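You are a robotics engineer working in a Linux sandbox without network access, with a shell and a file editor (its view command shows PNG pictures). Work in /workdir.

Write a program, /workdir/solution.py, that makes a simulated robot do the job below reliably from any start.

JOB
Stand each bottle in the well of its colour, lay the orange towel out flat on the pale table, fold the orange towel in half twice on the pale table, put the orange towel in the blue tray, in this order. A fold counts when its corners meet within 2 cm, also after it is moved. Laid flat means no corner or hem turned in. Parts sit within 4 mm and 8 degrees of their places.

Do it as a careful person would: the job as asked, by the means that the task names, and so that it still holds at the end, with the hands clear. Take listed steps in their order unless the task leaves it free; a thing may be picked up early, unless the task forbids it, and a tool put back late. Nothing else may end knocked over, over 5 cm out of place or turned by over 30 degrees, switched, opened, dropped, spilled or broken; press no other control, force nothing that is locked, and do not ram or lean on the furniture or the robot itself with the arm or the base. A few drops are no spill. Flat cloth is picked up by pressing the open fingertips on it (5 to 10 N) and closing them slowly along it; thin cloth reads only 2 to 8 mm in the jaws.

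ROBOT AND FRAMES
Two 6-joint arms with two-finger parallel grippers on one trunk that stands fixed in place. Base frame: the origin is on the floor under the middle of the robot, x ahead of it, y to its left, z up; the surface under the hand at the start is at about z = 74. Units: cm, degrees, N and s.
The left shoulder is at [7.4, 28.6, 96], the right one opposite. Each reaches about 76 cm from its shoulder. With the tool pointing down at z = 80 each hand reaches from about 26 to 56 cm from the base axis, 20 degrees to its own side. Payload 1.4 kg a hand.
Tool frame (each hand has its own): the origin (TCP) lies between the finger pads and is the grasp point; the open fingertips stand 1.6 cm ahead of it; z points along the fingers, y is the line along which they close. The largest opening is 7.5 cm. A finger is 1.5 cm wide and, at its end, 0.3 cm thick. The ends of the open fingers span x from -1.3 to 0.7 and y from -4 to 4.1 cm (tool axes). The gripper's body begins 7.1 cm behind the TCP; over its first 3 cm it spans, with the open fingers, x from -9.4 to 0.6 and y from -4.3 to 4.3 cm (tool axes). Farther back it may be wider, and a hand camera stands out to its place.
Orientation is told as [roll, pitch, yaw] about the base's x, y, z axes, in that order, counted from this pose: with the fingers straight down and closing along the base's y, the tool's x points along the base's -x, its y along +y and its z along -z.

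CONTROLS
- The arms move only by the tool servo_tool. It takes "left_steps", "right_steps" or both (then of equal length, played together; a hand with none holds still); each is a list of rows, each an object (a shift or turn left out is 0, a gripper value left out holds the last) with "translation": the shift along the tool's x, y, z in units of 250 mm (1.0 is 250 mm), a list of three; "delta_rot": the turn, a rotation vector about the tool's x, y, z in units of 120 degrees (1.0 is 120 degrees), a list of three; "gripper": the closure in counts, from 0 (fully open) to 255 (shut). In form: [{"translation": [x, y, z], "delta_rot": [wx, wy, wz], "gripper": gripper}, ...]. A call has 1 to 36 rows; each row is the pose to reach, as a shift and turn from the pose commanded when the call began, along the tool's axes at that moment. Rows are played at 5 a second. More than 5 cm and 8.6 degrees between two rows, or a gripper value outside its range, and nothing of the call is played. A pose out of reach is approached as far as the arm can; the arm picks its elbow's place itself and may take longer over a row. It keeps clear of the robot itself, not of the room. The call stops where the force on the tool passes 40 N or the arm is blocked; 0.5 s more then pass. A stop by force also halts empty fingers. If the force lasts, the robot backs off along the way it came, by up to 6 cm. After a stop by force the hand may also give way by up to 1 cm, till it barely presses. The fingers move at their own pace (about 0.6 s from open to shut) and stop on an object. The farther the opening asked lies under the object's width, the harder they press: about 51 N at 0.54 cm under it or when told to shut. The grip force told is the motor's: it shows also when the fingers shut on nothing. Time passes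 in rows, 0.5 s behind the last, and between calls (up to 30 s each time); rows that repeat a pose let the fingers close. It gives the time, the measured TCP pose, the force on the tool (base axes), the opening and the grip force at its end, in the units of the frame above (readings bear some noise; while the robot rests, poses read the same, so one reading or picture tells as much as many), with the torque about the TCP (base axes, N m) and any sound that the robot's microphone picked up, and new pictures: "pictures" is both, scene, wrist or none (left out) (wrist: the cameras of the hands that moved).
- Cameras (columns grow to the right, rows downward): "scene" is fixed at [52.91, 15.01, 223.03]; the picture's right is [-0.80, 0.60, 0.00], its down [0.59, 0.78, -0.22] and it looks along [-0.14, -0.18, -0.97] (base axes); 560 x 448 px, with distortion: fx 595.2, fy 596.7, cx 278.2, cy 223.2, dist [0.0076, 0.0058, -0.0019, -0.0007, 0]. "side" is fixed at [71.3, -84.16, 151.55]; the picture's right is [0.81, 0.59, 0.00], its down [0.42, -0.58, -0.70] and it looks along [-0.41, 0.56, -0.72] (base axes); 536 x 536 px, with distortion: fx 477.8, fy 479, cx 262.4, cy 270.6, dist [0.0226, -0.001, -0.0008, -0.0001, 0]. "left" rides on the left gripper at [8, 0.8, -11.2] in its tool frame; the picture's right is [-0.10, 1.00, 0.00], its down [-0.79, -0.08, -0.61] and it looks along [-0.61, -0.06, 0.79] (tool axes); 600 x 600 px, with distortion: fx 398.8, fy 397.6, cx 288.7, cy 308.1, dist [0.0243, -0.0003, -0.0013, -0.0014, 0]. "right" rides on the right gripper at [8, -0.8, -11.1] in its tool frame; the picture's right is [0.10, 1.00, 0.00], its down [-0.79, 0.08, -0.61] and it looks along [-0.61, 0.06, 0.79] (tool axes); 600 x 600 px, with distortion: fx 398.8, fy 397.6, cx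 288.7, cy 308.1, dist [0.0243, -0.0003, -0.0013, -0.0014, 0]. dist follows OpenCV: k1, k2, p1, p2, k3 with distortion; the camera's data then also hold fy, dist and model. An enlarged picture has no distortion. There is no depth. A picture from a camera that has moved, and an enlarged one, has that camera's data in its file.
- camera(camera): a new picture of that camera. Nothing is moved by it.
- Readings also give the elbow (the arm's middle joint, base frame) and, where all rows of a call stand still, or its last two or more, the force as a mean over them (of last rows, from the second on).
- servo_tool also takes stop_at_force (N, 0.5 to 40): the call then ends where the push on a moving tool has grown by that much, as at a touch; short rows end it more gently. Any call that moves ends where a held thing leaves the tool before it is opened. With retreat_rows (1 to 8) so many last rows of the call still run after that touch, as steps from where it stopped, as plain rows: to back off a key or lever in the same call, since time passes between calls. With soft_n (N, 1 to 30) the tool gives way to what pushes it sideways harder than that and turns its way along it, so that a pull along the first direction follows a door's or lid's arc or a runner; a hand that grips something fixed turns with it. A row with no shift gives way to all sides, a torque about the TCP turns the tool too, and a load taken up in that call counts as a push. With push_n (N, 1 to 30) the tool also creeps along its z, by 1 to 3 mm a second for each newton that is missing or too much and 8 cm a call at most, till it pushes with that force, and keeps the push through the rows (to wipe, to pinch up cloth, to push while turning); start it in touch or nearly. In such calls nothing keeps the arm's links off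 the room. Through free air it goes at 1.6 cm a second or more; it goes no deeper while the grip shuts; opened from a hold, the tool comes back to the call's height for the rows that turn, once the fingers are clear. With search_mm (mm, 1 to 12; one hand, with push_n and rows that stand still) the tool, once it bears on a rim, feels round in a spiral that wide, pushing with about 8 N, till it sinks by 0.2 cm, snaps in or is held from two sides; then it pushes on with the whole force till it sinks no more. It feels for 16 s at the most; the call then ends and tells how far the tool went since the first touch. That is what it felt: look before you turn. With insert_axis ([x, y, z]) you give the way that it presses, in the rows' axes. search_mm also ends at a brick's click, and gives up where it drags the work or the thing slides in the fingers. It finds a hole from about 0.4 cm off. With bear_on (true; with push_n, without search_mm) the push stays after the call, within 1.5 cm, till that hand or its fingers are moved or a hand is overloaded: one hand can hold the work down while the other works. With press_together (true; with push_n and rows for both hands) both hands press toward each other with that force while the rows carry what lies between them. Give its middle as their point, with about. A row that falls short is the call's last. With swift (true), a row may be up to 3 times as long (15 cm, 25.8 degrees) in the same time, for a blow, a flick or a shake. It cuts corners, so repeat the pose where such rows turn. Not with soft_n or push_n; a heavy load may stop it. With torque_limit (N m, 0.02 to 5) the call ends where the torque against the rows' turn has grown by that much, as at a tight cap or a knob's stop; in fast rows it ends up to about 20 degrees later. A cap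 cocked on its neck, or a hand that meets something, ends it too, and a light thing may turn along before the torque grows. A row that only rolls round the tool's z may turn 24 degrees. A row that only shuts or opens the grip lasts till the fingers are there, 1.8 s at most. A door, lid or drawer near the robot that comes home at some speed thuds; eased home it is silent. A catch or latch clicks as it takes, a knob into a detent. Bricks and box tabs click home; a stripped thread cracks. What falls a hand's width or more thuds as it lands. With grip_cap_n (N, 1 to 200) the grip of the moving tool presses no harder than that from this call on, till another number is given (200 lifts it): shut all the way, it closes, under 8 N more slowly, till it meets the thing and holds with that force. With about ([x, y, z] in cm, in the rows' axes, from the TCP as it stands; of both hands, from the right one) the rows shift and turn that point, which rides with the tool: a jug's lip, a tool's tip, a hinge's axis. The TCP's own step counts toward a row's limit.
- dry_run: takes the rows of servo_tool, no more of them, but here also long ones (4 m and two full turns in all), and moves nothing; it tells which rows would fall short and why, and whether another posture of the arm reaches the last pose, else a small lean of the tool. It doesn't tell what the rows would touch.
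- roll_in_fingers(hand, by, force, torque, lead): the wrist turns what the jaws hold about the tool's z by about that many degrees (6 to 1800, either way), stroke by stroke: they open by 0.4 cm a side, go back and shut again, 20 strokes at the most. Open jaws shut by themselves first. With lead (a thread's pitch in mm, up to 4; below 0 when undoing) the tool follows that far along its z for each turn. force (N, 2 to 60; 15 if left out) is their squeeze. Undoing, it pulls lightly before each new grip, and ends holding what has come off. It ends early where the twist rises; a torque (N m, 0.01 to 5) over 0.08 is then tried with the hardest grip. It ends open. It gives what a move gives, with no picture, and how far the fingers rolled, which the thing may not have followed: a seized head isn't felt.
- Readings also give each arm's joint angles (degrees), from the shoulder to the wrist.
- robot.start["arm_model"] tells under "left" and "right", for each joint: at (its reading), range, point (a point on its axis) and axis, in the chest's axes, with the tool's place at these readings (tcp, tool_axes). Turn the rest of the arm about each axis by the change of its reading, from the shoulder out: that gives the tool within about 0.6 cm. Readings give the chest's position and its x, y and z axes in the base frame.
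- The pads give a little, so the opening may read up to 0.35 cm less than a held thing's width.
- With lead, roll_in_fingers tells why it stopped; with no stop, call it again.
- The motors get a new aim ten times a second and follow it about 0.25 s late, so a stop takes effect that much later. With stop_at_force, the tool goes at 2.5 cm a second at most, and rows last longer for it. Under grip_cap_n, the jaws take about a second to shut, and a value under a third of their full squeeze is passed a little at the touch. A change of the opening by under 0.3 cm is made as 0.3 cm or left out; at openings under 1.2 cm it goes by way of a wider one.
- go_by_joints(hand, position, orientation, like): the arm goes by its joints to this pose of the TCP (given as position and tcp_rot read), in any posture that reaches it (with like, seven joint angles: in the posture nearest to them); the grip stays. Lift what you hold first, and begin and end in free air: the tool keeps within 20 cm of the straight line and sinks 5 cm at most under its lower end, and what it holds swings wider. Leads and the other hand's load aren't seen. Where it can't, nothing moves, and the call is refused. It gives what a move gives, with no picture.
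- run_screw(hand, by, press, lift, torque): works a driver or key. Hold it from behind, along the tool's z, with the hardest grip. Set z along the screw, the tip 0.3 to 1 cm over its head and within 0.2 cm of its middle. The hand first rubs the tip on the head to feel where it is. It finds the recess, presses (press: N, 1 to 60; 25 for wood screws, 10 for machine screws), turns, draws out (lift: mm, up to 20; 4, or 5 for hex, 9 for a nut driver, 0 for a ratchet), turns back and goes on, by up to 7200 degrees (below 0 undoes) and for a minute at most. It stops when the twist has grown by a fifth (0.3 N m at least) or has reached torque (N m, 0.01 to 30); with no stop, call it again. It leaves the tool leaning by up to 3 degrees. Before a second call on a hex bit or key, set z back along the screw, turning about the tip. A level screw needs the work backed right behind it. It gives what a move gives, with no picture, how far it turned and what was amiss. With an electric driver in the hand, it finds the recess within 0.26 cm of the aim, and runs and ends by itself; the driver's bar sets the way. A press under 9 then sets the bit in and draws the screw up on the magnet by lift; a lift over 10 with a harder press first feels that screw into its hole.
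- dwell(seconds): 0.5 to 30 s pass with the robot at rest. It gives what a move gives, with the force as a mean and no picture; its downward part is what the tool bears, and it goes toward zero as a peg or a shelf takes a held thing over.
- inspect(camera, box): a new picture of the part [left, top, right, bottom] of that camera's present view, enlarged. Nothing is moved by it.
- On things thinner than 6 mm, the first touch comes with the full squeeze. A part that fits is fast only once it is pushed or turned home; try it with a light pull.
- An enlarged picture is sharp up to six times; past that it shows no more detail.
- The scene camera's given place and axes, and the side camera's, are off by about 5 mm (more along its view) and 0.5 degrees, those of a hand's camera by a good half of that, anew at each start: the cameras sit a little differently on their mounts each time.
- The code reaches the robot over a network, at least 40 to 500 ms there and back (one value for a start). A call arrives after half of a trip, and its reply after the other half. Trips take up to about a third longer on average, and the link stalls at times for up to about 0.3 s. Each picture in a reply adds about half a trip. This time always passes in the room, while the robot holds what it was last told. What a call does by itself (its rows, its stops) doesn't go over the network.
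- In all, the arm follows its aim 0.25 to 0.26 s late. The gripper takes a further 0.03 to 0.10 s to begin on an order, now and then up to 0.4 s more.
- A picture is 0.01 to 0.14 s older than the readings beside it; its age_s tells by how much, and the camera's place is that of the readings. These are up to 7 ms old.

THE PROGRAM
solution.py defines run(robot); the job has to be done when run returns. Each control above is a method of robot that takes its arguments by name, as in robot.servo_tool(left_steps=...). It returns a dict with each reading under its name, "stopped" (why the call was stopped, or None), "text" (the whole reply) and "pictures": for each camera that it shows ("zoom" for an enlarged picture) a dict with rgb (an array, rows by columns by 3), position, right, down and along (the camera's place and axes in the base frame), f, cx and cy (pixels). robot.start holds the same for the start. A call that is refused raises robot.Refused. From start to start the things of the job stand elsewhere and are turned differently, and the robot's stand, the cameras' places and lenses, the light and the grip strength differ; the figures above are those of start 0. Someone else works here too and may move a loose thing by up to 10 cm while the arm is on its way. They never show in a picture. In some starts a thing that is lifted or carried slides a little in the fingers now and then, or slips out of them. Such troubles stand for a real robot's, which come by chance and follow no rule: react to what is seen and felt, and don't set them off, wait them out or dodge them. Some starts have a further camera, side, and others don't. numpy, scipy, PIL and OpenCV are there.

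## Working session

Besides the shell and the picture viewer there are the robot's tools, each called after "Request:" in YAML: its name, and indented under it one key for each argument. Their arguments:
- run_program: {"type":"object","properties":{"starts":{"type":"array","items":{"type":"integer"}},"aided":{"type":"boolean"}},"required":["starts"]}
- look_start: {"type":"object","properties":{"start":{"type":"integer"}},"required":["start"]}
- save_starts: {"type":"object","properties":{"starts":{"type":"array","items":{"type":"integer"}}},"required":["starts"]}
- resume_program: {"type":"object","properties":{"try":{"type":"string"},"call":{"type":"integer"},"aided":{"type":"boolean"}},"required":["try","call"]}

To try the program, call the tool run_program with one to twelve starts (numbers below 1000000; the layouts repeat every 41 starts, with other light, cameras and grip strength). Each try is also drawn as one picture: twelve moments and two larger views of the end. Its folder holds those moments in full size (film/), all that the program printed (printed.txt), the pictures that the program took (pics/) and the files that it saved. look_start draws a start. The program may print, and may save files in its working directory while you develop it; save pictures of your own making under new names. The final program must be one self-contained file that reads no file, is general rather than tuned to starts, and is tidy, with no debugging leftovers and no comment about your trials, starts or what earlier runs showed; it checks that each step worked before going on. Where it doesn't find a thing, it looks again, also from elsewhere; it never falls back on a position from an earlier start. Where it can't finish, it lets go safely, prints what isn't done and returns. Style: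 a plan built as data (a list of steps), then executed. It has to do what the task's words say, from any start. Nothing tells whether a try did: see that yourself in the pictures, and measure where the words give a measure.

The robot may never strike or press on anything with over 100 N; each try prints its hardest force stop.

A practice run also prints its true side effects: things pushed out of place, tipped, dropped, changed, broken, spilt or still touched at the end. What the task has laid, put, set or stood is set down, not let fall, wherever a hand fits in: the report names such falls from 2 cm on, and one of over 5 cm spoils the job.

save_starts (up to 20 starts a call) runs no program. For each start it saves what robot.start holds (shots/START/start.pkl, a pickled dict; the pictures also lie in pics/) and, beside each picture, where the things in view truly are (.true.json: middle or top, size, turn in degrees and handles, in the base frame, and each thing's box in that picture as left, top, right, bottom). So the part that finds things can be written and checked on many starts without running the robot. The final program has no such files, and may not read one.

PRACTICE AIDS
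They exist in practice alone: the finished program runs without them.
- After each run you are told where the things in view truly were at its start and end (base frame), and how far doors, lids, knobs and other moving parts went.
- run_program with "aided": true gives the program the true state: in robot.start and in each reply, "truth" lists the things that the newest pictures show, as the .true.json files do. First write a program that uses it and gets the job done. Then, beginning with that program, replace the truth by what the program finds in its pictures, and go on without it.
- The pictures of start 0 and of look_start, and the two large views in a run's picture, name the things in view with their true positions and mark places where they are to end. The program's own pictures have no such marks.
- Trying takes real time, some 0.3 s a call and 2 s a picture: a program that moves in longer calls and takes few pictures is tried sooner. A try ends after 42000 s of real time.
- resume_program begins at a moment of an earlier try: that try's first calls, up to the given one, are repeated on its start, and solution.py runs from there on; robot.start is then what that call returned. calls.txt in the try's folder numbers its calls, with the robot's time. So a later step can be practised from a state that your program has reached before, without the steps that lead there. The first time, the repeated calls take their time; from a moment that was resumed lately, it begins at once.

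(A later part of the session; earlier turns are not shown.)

```bash
cd /workdir; sed -n 1,12p src_bak062/p8_towel.py; sed -n 368,388p src_bak062/p8_towel.py; cat src/p1_base.py
```

```text
# ---------------------------------------------------------------- laying the towel flat

WORK_AREA = Grid((17, -62), (70, 16), 4)
HIGH_REACH = 73.8

# How corners are pinched: how far from the near edge, and how far the jaws are open, turned and tilted.
# Two layers are taken nearly square to the edge, or the outer one would go slack between the hands.
Grip = namedtuple("Grip", "layers depth opening splay tilt")
SINGLE, DOUBLE = Grip(1, 3.5, 5.8, SPLAY, 1.5), Grip(2, 4.6, 6.7, 12.0, 6.5)


def survey_tray(rig, room):


def taut_span(width, holds, grip):
    return width + holds["left"][1] - holds["right"][1] + 0.3 + 0.03 * grip.splay


def lift_edge(rig, room, lane, corners):
    """Lift the towel by the corners of its near edge; gives the hands' yaws and span."""
    yaws, holds = take_edge(rig, room, corners, SINGLE, lane, -SPLAY)
    over, span = partial(station, yaws, edge_between(*corners)), taut_span(TOWEL_WIDTH, holds, SINGLE)
    carry(rig, [over(4, 9, span, -SPLAY, 30), over(8, 28, span, -SPLAY / 2, 45)], room.obstacles(), speed=16)
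    return yaws, span


def glance(rig, near, height):
    """The outline of what lies beyond the frame near, while the hands hold the towel."""
    view = rig.look(placed(near, rectangle(46, TOWEL_WIDTH + 10) + [29, 0, 0]))
    return find_towel(view, partial(behind_arms, rig), height)


def draw_out(rig, room, lane, yaws, span):
"""Stand five bottles in their wells, then flatten, fold and put away a towel.

All lengths are in cm and all angles in degrees, in the robot's base frame.
The arms are first calibrated against the scene camera, using the grain of the table.
run() then builds the plan as a list of steps and carries it out, checking each step.
"""
import contextlib
import itertools
from collections import Counter, namedtuple
from functools import partial

import cv2
import numpy as np
from scipy.ndimage import gaussian_filter1d, minimum_filter1d
from scipy.optimize import least_squares, linear_sum_assignment
from scipy.spatial.transform import Rotation

TABLE_Z = 74.0
UP = np.array([0.0, 0.0, 1.0])
HANDS = {"left": 1, "right": -1}
FINGERS_DOWN = np.diag([-1.0, 1.0, -1.0])
FULL_OPENING = 7.5
FINGERTIP = np.array([-0.1, 0.0, 1.6])
WRIST = np.array([-4.4, 0.0, -16.63])
UPPER_ARM, FOREARM, FOREARM_BEND, WRIST_LINK = 26.4, 25.224, 13.76, 7.4
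JOINT_RANGE = np.array([[-140, 140], [-88, 118], [20, 175], [-88, 88], [-88, 88], [-118, 118]])
# The wrist follows only while it is bent by no more than this beyond the elbow.
WRIST_OVER_ELBOW = 39.0
TRAVEL_Z = 88.0

Pose = namedtuple("Pose", "p R")


class Trouble(Exception):
    """An attempt did not go as planned."""


# ---------------------------------------------------------------- geometry

def turn(axes, degrees):
    return Rotation.from_euler(axes, degrees, degrees=True).as_matrix()


def turn_by(vector):
    turns = Rotation.from_rotvec(np.reshape(vector, (-1, 3)), degrees=True)
    return turns.as_matrix().reshape(*np.shape(vector), 3)


def turn_vector(matrix):
    return Rotation.from_matrix(matrix).as_rotvec(degrees=True)


def norm(v):
    return np.linalg.norm(v, axis=-1)


def unit(v):
    return np.asarray(v, float) / np.maximum(norm(v), 1e-9)[..., None]


def heading(degrees):
    a = np.radians(degrees)
    return np.stack([np.cos(a), np.sin(a), 0 * a], -1)


def bearing(v):
    return np.degrees(np.arctan2(v[..., 1], v[..., 0]))


def wrapped(degrees):
    return (degrees + 180) % 360 - 180


def at_height(p, z):
    p = np.asarray(p, float)
    return np.stack([p[..., 0], p[..., 1], 0 * p[..., 0] + z], -1)


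def attitude(yaw, lean=0.0, side=0.0):
    """Axes of a tool turned by yaw, whose fingers lean toward yaw and to the left of that."""
    yaw, lean, side = np.broadcast_arrays(yaw, lean, side)
    return (turn_by(yaw[..., None] * UP) @ turn_by(np.stack([side, -lean, 0 * yaw], -1))
            @ FINGERS_DOWN)


def yaw_of(R):
    M = R @ FINGERS_DOWN
    return np.degrees(np.arctan2(M[..., 1, 0] - M[..., 0, 1], M[..., 0, 0] + M[..., 1, 1]))


def combinations(*values):
    return np.array(list(itertools.product(*values)), float).T


def tip_pose(tip, R):
    return Pose(np.asarray(tip, float) - R @ FINGERTIP, R)


def frame(origin, facing):
    return Pose(np.asarray(origin, float), turn("z", facing))


def shifted(pose, by):
    return Pose(pose.p + by, pose.R)


def placed(pose, points):
    return pose.p + np.asarray(points, float) @ pose.R.T


def chosen(poses, index):
    return Pose(poses.p[index], poses.R[index])


def stacked(poses):
    return Pose(*map(np.array, zip(*poses)))


def local(pose, points):
    return (points - pose.p) @ pose.R


def circle(radius, z=0.0, count=24):
    return radius * heading(np.arange(count) * 360 / count) + z * UP


def rectangle(length, width):
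    return np.array([[1, 1, 0], [-1, 1, 0], [-1, -1, 0], [1, -1, 0]]) * [length / 2, width / 2, 0]


# ---------------------------------------------------------------- arm model

def shoulder(hand):
    return np.array([6.0, 30.0 * HANDS[hand], 96.0])


def skeleton(hand, q):
    """The elbow, the forearm's end, the wrist's motor and the tool's pose at joint angles q."""
    pitch = q[..., 1] + q[..., 2] + q[..., 3] - 180
    out = heading(q[..., 0])

    def link(length, degrees):
        a = np.radians(degrees)[..., None]
        return length * (np.sin(a) * out + np.cos(a) * UP)

    elbow = shoulder(hand) + 2 * out + link(UPPER_ARM, q[..., 1])
    end = elbow + link(FOREARM, q[..., 1] + q[..., 2] - FOREARM_BEND)
    wrist = end - link(WRIST_LINK, pitch)
    R = (turn_by(q[..., :1] * UP) @ turn_by(np.multiply.outer(pitch, [0, 1, 0]))
         @ turn_by(q[..., 4:5] * [1, 0, 0]) @ turn_by(q[..., 5:] * UP) @ FINGERS_DOWN)
    return elbow, end, wrist + link(6.3, pitch + 90), Pose(wrist - R @ WRIST, R)


def forward(hand, q):
    return skeleton(hand, np.asarray(q, float))[3]


def inverse(hand, pose):
    """Joint angles for a pose; one that is too far away gives a straight elbow."""
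    w = pose.p + pose.R @ WRIST - shoulder(hand)
    swing = bearing(w)
    M = turn_by(-swing[..., None] * UP) @ pose.R @ FINGERS_DOWN
    pitch = np.arctan2(M[..., 0, 2], M[..., 2, 2])
    tilt = -np.arcsin(np.clip(M[..., 1, 2], -1, 1))
    roll = np.arctan2(M[..., 1, 0], M[..., 1, 1])
    r = norm(w[..., :2]) + WRIST_LINK * np.sin(pitch) - 2
    z = w[..., 2] + WRIST_LINK * np.cos(pitch)
    cosine = (r * r + z * z - UPPER_ARM ** 2 - FOREARM ** 2) / (2 * UPPER_ARM * FOREARM)
    bend = np.arccos(np.clip(cosine, -1, 1))
    lift = np.arctan2(r, z) - np.arctan2(FOREARM * np.sin(bend), UPPER_ARM + FOREARM * np.cos(bend))
    bend = bend + np.radians(FOREARM_BEND)
    return np.degrees(np.stack(
        [np.radians(swing), lift, bend, np.pi + pitch - lift - bend, tilt, roll], -1))


def joint_slack(q):
    """Degrees left before the first joint comes to its end; below 0 is out of reach."""
    return np.minimum(np.minimum(q - JOINT_RANGE[:, 0], JOINT_RANGE[:, 1] - q).min(-1),
                      WRIST_OVER_ELBOW + q[..., 2] - q[..., 3])


def joint_errors(q, errors):
    """True minus read joint angles: six zero offsets, and the sag of four joints."""
    lift, fore, pitch, tilt = np.radians(
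        [q[..., 1], q[..., 1] + q[..., 2] - FOREARM_BEND, q[..., 1:4].sum(-1) - 180, q[..., 4]])
    lever = np.sin(fore) - 0.35 * np.sin(pitch)
    load = np.stack([0 * lift, (np.sin(lift) + lever) / 2, lever, -np.sin(pitch),
                     -np.sin(tilt) * np.cos(pitch), 0 * lift], -1)
    return errors[:6] + load * np.r_[0, errors[6:10], 0]


# Six joint offsets, four sags, and the shift and turn of the hand camera on its mount.
USUAL_ERRORS = np.r_[np.zeros(6), 0, 0.45, 0.55, 0.13, np.zeros(6)]
ERROR_SPREAD = np.r_[1.2, 0.7, 0.9, 2, 2, 2, [0.25] * 4, [0.22] * 3, [0.25] * 3]


class Arm:
    """One arm: converts between true poses and those that its motors read and are told."""

    def __init__(self, hand, reading):
        self.hand = hand
        self.errors = USUAL_ERRORS
        self.take(reading)
        self.told = self.read
        view = View.of(reading["pictures"][hand])
        self.mount = Pose(local(self.read, view.pose.p), self.read.R.T @ view.pose.R)
        self.camera = View(view.rgb, view.K, self.mount)

    def take(self, reading):
        self.read = Pose(np.array(reading[self.hand + "_position"], float),
                         turn("xyz", reading[self.hand + "_tcp_rot"]) @ FINGERS_DOWN)
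        self.opening = reading[self.hand + "_grip_width"]
        self.force = np.array(reading[self.hand + "_force"], float)

    def truly(self, pose, errors=None):
        q = inverse(self.hand, pose)
        return forward(self.hand, q + joint_errors(q, self.errors if errors is None else errors))

    def joints_for(self, pose):
        q = inverse(self.hand, pose)
        return q - joint_errors(q, self.errors)

    def slack(self, pose):
        return joint_slack(self.joints_for(pose))

    def command(self, pose):
        """The pose to tell the motors so that the tool truly comes to this one, or nearest."""
        q = self.joints_for(pose)
        bend = max(0, JOINT_RANGE[2, 0] - q[2], (q[3] - q[2] - WRIST_OVER_ELBOW) / 1.5)
        q[1:4] += [-bend / 2, bend, -bend / 2]
        return forward(self.hand, np.clip(q, *(JOINT_RANGE + [0.3, -0.3]).T))

    def camera_pose(self, read, errors):
        tool = self.truly(read, errors)
        return Pose(tool.p + tool.R @ (self.mount.p + errors[10:13]),
                    tool.R @ turn_by(errors[13:16]) @ self.mount.R)

    @property
    def pose(self):
        return self.truly(self.read)

    @property
    def aim(self):
        return self.truly(self.told)

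    @property
    def tip(self):
        return placed(self.pose, FINGERTIP)

    def between(self, a, b, fractions):
        """Poses on the way from a to b: straight where the joints allow it."""
        t = np.asarray(fractions)[:, None]
        line = a.p + t * (b.p - a.p)
        straight = Pose(line, a.R @ turn_by(t * turn_vector(a.R.T @ b.R)))
        qa, qb = inverse(self.hand, a), inverse(self.hand, b)
        swung = forward(self.hand, qa + t * (qb - qa))
        least = min(0.2, joint_slack(qa), joint_slack(qb)) - 0.1
        for way in (straight, Pose(line, swung.R)):
            if joint_slack(inverse(self.hand, way)).min() >= least:
                return way
        return swung


# ---------------------------------------------------------------- pictures

class Grid:
    """A level raster: its rows run along x and its columns along y."""

    def __init__(self, low, high, step):
        self.low, self.step = np.array(low[:2], float), step
        self.shape = tuple(np.ceil((np.array(high[:2]) - self.low) / step).astype(int))

    @classmethod
    def around(cls, centre, radius, step):
        return cls(np.asarray(centre) - radius, np.asarray(centre) + radius, step)

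    def point(self, cells, z=TABLE_Z):
        return at_height(self.low + self.step * np.asarray(cells, float), z)

    def points(self, z=TABLE_Z):
        return self.point(np.moveaxis(np.indices(self.shape), 0, -1), z)

    def corners(self, z=TABLE_Z):
        return self.point(np.array([[0, 0], [0, 1], [1, 1], [1, 0]]) * self.shape, z)

    def pixel(self, points):
        return ((np.asarray(points)[..., :2] - self.low) / self.step)[..., ::-1]


class View:
    """A picture freed of distortion, with the pose of its camera."""

    def __init__(self, rgb, K, pose):
        self.rgb, self.K, self.pose = rgb, K, pose
        self.balance = np.ones(3)

    @classmethod
    def of(cls, picture):
        K = np.array([[picture["f"], 0, picture["cx"]],
                      [0, picture.get("fy", picture["f"]), picture["cy"]], [0, 0, 1]], float)
        rgb = np.ascontiguousarray(picture["rgb"], np.uint8)
        if picture.get("dist") is not None:
            rgb = cv2.undistort(rgb, K, np.array(picture["dist"], float))
        axes = np.array([picture[k] for k in ("right", "down", "along")], float).T
        return cls(rgb, K, Pose(np.array(picture["position"], float), axes))

    def pixel(self, points):
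        seen = local(self.pose, np.asarray(points, float)) @ self.K.T
        return seen[..., :2] / np.maximum(seen[..., 2:], 1e-3)

    def ray(self, pixels):
        return at_height(pixels, 1) @ np.linalg.inv(self.K).T @ self.pose.R.T

    def point(self, pixels, z):
        ray = self.ray(pixels)
        return self.pose.p + ray * (z - self.pose.p[2]) / np.minimum(ray[..., 2:], -1e-3)

    def table_points(self):
        return self.point(np.indices(self.rgb.shape[1::-1]).T, TABLE_Z)

    def shows(self, points, border=0):
        px = self.pixel(points)
        return np.all((px >= border) & (px < np.array(self.rgb.shape[1::-1]) - 1 - border), -1)

    def from_above(self, image, grid, z=TABLE_Z):
        """The image, as it falls on a grid at height z."""
        H = self.K @ self.pose.R.T @ np.c_[[0, grid.step, 0], [grid.step, 0, 0],
                                           grid.point([0, 0], z) - self.pose.p]
        flat = cv2.warpPerspective(image, H, grid.shape[::-1],
                                   flags=cv2.INTER_LINEAR | cv2.WARP_INVERSE_MAP)
        rows, columns = np.ogrid[:grid.shape[0], :grid.shape[1]]
        flat[H[2, 0] * columns + H[2, 1] * rows + H[2, 2] < 1] = 0
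        return flat


def sample(image, pixels):
    pixels = np.asarray(pixels, np.float32)
    flat = pixels.reshape(-1, pixels.shape[-2] if pixels.ndim > 1 else 1, 2)
    values = cv2.remap(np.asarray(image, np.float32), flat, None, cv2.INTER_LINEAR)
    return values.reshape(pixels.shape[:-1] + image.shape[2:])


def blurred(image, sigma):
    return cv2.GaussianBlur(np.asarray(image, np.float32), (0, 0), sigma)


def morph(mask, operation, radius):
    disc = cv2.getStructuringElement(cv2.MORPH_ELLIPSE, (2 * radius + 1,) * 2)
    return cv2.morphologyEx(mask.astype(np.uint8), operation, disc) > 0


def hull_mask(shape, pixels):
    mask = np.zeros(shape[:2], np.uint8)
    corners = np.round(np.clip(pixels, -9000, 9000)).astype(np.int32).reshape(-1, 2)
    return cv2.fillConvexPoly(mask, cv2.convexHull(corners), 1) > 0


def patches(mask, least=1):
    """The connected parts of a mask with at least so many pixels, the largest first."""
    count, labels, stats, _ = cv2.connectedComponentsWithStats(mask.astype(np.uint8))
    areas = stats[:, cv2.CC_STAT_AREA]
    return [labels == k for k in 1 + np.argsort(-areas[1:count])[:12] if areas[k] >= least]


# ---------------------------------------------------------------- the robot

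OUT_OF_REACH = "out of reach"


class Rig:
    """The robot's controls in terms of true poses and calibrated views."""

    def __init__(self, robot):
        self.robot = robot
        self.arms = {hand: Arm(hand, robot.start) for hand in HANDS}
        self.scene = View.of(robot.start["pictures"]["scene"])
        self.balance = {camera: np.ones(3) for camera in ("scene", *HANDS)}

    def call(self, control, **arguments):
        try:
            reply = getattr(self.robot, control)(**arguments)
        except self.robot.Refused as refusal:
            raise Trouble(f"{control} was refused: {refusal}") from None
        for arm in self.arms.values():
            if arm.hand + "_position" in reply:
                arm.take(reply)
        return reply

    def look(self, points):
        """An enlarged scene picture that takes in these points."""
        px = self.scene.pixel(points)
        size = np.array(self.scene.rgb.shape[1::-1])
        span = size * np.clip((np.ptp(px, axis=0) / size).max(), 1 / 6, 1)
        corner = np.clip((px.min(0) + px.max(0) - span) / 2, 0, size - span)
        if span[0] > 0.9 * size[0]:
            picture = self.call("camera", camera="scene")["pictures"]["scene"]
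        else:
            box = [int(v) for v in (*corner, *(corner + span))]
            picture = self.call("inspect", camera="scene", box=box)["pictures"]["zoom"]
        view = View.of(picture)
        view.pose, view.balance = self.scene.pose, self.balance["scene"]
        dbg_view(self, view, "scene")  #dbg
        return view

    def look_around(self, centre, radius):
        return self.look(centre + circle(radius))

    def hand_view(self, hand):
        view = View.of(self.call("camera", camera=hand)["pictures"][hand])
        arm = self.arms[hand]
        view.pose, view.balance = arm.camera_pose(arm.read, arm.errors), self.balance[hand]
        dbg_view(self, view, hand)  #dbg
        return view

    def commands(self, ways, speed):
        """For each hand, the poses to tell it row by row so that it passes its waypoints."""
        rows = {hand: [] for hand in ways}
        now = {hand: self.arms[hand].told for hand in ways}

        def told(hand, goal, count):
            arm = self.arms[hand]
            return arm.between(now[hand], arm.command(goal), np.linspace(0, 1, count + 1))

        def excess(leg):
            angles = norm(turn_vector(leg.R[:-1].transpose(0, 2, 1) @ leg.R[1:]))
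            return max(norm(np.diff(leg.p, axis=0)).max() / min(speed / 5, 4.8), angles.max() / 8.3)

        for goals in zip(*ways.values()):
            count = 12
            for attempt in range(6):
                legs = [told(hand, goal, count) for hand, goal in zip(ways, goals)]
                worst = max(map(excess, legs))
                if attempt and worst <= 1:
                    break
                count = max(1, int(np.ceil(count * worst)))
            for hand, leg in zip(ways, legs):
                rows[hand] += [Pose(p, R) for p, R in zip(leg.p[1:], leg.R[1:])]
                now[hand] = rows[hand][-1]
        return rows

    def steps(self, hand, poses, openings=None):
        origin = self.arms[hand].told
        steps = [{"translation": (local(origin, pose.p) / 25).tolist(),
                  "delta_rot": (turn_vector(origin.R.T @ pose.R) / 120).tolist()} for pose in poses]
        for step, opening in zip(steps, [] if openings is None else openings):
            step["gripper"] = int(round(255 * np.clip(1 - opening / FULL_OPENING, 0, 1)))
        return steps

    def move(self, ways, speed=23.0, opening=None, rest=0, loaded=False, **options):
        """Lead hands through their waypoints together; gives the reason if that was cut short.

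        opening is one width for all rows, or a list of widths for the first rows.
        loaded tells that the hands press or pull, and so may rest away from their aim.
        """
        rows = self.commands(ways, speed)
        count = max(len(next(iter(rows.values()))), np.size(opening)) + rest
        rows = {hand: poses + poses[-1:] * (count - len(poses)) for hand, poses in rows.items()}
        if opening is not None:
            opening = np.pad(np.atleast_1d(opening), (0, count), "edge")
        for first in range(0, count, 36):
            part = slice(first, first + 36)
            widths = None if opening is None else opening[part]
            steps = {hand + "_steps": self.steps(hand, rows[hand][part], widths) for hand in rows}
            reply = self.call("servo_tool", **steps, **options)
            stopped = OUT_OF_REACH if OUT_OF_REACH in reply["text"] else reply["stopped"]
            for hand in rows:
                arm, goal = self.arms[hand], rows[hand][part][-1]
                if norm(arm.read.p - goal.p) > 1.5 and not (stopped or loaded or options):
                    self.call("dwell", seconds=0.8)
                dbg_move(self, hand, goal, reply, options)  #dbg
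                missed = (norm(arm.read.p - goal.p) > 0.45
                          or norm(turn_vector(goal.R.T @ arm.read.R)) > 1.5)
                unturned = norm(turn_vector(goal.R.T @ arm.told.R)) < 1
                if stopped or "push_n" in options or missed and not loaded:
                    arm.told = Pose(arm.read.p, goal.R if options and unturned else arm.read.R)
                else:
                    arm.told = goal
            if stopped:
                return stopped
        return None

    def travel(self, ways, **options):
        """A move that has to run to its end."""
        stopped = self.move(ways, **options)
        if stopped:
            raise Trouble(stopped)

    def go(self, hand, *poses, **options):
        self.travel({hand: poses}, **options)

    def settle(self, hand, goal, tolerance):
        """Make up for what friction and sag leave between a hand and its goal, short of a touch."""
        arm = self.arms[hand]
        for _ in range(4):
            miss, twist = goal.p - arm.pose.p, turn_vector(goal.R @ arm.pose.R.T)
            there = norm(miss * [1, 1, 0.5]) < tolerance and norm(twist) < 12 * tolerance
            if there or miss[2] < -0.25 and arm.force[2] > 5:
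                break
            self.go(hand, Pose(arm.aim.p + 0.8 * miss, turn_by(0.6 * twist) @ arm.aim.R))

    def set_jaws(self, hands, opening, **options):
        return self.move({hand: [self.arms[hand].aim] for hand in hands}, opening=opening,
                         **options)

    def allows(self, hand, poses):
        """Whether the robot's own check finds these poses in reach, one after the other."""
        arm = self.arms[hand]
        steps = self.steps(hand, [arm.command(pose) for pose in poses])
        try:
            text = self.call("dry_run", **{hand + "_steps": steps})["text"]
        except Trouble:
            return False
        dbg("dry run", poses[-1].p, text)  #dbg
        return "fall short" not in text
```

```bash
cd /workdir; cat dev/w1.py; cat dev/w.sh dev/k.sh
```

```text
# offline: towel motions with ideal perception
import sys,time,os; sys.path.insert(0,'/workdir/dev');os.chdir('/tmp')
from b1 import *
from v import views
def sheet(pose,l,w):
    r=placed(pose,rectangle(l,w));P=np.vstack([np.linspace(a,b,int(norm(a-b)*4),endpoint=False) for a,b in zip(r,np.roll(r,-1,0))]);return Outline(P,np.ones(len(P),bool))
v=[v for v in views('006_start7') if v.n==26][0];heap=find_towel(v,lambda P:P[:,0]<0)
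S={}
sol.VERBOSE=os.environ.get("V")
sol.survey_towel=lambda rig,room,h=0:(raise_hands(rig,room.obstacles()),clear_view(rig,WORK_AREA.points(),room.obstacles()))
sol.confirm_towel=lambda *a:0;sol.survey_tray=lambda *a:0
sol.find_far_edge=lambda o,near,w:Pose(placed(near,[44 if w==TOWEL_WIDTH else 39 if near.R[0,0]<0 else 30,0,0]),near.R)
sol.find_crease=lambda *a:np.zeros(2);sol.find_towel=lambda *a:room.towel
_carry=sol.carry
def carry2(rig,st,ob,*a,**k):
    if 'stop_at_force' in k:
        t,f=st[0];m=(t['left'].p+t['right'].p)/2;sp=next(S['spans']);st=[({h:Pose(m+unit(p.p-m)*sp/2,p.R) for h,p in t.items()},f)]
    _carry(rig,st,ob,*a,**k)
sol.carry=carry2
_sl=sol.slide_towel
def sl(rig,room,now,t,p,h):
    _sl(rig,room,now,t,p,h);room.towel=sheet(Pose(placed(lane,[16.3,0,0]),lane.R),44.8,29.3)
sol.slide_towel=sl
_catch=sol.catch_lowest
def catch2(*a): _catch(*a);S['L'].pop(0)
sol.catch_lowest=catch2
Rig.hand_view=lambda r,h:r.arms[h].camera_pose(r.arms[h].read,r.arms[h].errors)
sol.sight_lowest=lambda cam:(cam.p,unit(max((a.tip for a in rig.arms.values()),key=lambda p:p[2])-S['L'][0]*UP+(3+s%4)*heading(s*77)-cam.p))
_ex=sol.exchange_corner
def ex(rig,room,lane,yaws,hand): S['side']=HANDS[hand];r=_ex(rig,room,lane,yaws,hand);S['side']=0;return r
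sol.exchange_corner=ex
_tr=sol.trail_corner
def tr(rig,room,lane,hand): S['trail']=HANDS[hand];r=_tr(rig,room,lane,hand);S['trail']=0;return r
sol.trail_corner=tr
_dbg=sol.dbg
def dbg2(*a):
    _dbg(*a)
    if a[0]=='MISHAP': out.append(str(a[1]))
sol.dbg=dbg2
Rig.look=lambda s,p:None
sol.PICS=False
for s in map(int,sys.argv[1:]) if sys.argv[1:] else range(30):
    room=true_room(s);room.bottles={c:room.over_well(c,-WELL_DEPTH) for c in COLOURS};F=Fake(s);rig=Rig(F)
    room.tray=frame(room.tray.p,(bearing(room.tray.R[:,0])+90)%180-90);out=[];t0=time.time()
    def do(n,f):
        if os.environ.get('ONLY') and n not in os.environ['ONLY'].split(','): return
        try: sol.survey_towel(rig,room);f()
        except Trouble as e: out.append((n,str(e)))
    by=0 if spare_room(room)>3.6 else next((by for by in (3, 4.5, 6, 7.5, 9) if spare_room(room, by) > 4.3), 10)
    if by: do('push',lambda:push_tray(rig,room,by));room.tray=shifted(room.tray,-by*room.tray.R[:,1])
    gap,lane=plan_lane(room.obstacles())
    room.towel=heap._replace(points=heap.points-heap.points.mean(0)+at_height(common.truth(s)['orange towel']['centre'],74))
    def diamond(p,f): return sheet(frame(placed(lane,p)+7*heading(bearing(lane.R[:,0])+f),bearing(lane.R[:,0])+f+45),10,10)
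    sol.find_towel=lambda *a:diamond([31+s%3,6*S['trail'],0],140+s%5*20) if S.get('trail') else diamond([6+s%3*3,S['side']*(14-s%4*2),0],-45*S['side']) if S.get('side') else room.towel
    seq=iter([diamond([6+s%3*3,-14+s%4*2,0],45)]);S['spans']=iter([25]);S['L']=[50] if s%2 else [28+s%5*4,50,51]
    do('short',lambda:flatten_towel(rig,room))
    seq=iter([diamond([8,-12,0],45)]*2);S['spans']=iter([42,25]);S['L']=[30+s%5*3,44,50,49,50] if s%2 else [52,49]
    room.towel=sheet(frame(placed(lane,[36,-8,0]),30),20,20);room.laid=shake_out;do('far',lambda:flatten_towel(rig,room))
    room.laid=None;seq=iter([])
    room.towel=sheet(Pose(placed(lane,[24,0,0]),lane.R),32,29.3)
    do('shake1',lambda:flatten_towel(rig,room))
    room.laid=shake_out;do('draw',lambda:flatten_towel(rig,room))
    room.towel=sheet(Pose(placed(lane,[20.2,0,0]),lane.R),44.8,29.8);do('fold1',lambda:fold_towel(rig,room,FIRST_FOLD))
    room.towel=sheet(Pose(placed(lane,[19,0,0]),lane.R),22.2,29.8);do('turn',lambda:turn_towel(rig,room))
    R=lane.R@turn('z',5)
    room.towel=sheet(Pose(placed(lane,[18.5,-0.5,0]),R),29.8,22.2);do('fold2',lambda:fold_towel(rig,room,SECOND_FOLD))
    room.towel=sheet(Pose(placed(lane,[21,0,0]),R),14.8,22.2);F.hold=1;room.packet_facing=0;do('put',lambda:put_in_tray(rig,room))
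    if by: do('back',lambda:push_tray(rig,room,-by))
    print(s,by,'gap %.1f'%gap,lane.p[:2],bearing(lane.R[:,0]).round(),out,'%.0fs sim %.0fs cpu'%(F.t,time.time()-t0),flush=True)
#!/bin/bash
export OMP_NUM_THREADS=1 OPENBLAS_NUM_THREADS=1; cd /workdir
(python3 dev/w1.py $(seq 0 14) > /tmp/a.txt 2>&1 & python3 dev/w1.py $(seq 15 29) > /tmp/b.txt 2>&1; wait); cat /tmp/a.txt /tmp/b.txt | awk '/!!/{n++; if(n<=2)print; next}{if(n||$0!~/\[\]/)print;n=0}' | cut -c1-200
#!/bin/bash
# k.sh RUNNO: steps and towel states
for d in /workdir/runs/$1*; do echo "== $(basename $d)"; grep -A1 -E 'TOWEL' $d/log.txt | grep TRUE > /tmp/_t; grep -E 'STEP|TROUBLE|TOWEL|tray moved' -n $d/log.txt > /tmp/_a; grep -n -A1 TOWEL $d/log.txt | grep TRUE | sed -E 's/^([0-9]+)-.* top/\1:        top/' >> /tmp/_a; sort -n /tmp/_a | cut -d: -f2- | sed -E 's/np.float64//g; s/ +/ /g; s/\[ /[/g' | awk '/^ top/{printf "%s",$0;next}{printf "\n%s",$0}' | cut -c1-230; echo; grep -A8 Traceback $d/printed.txt; done
```

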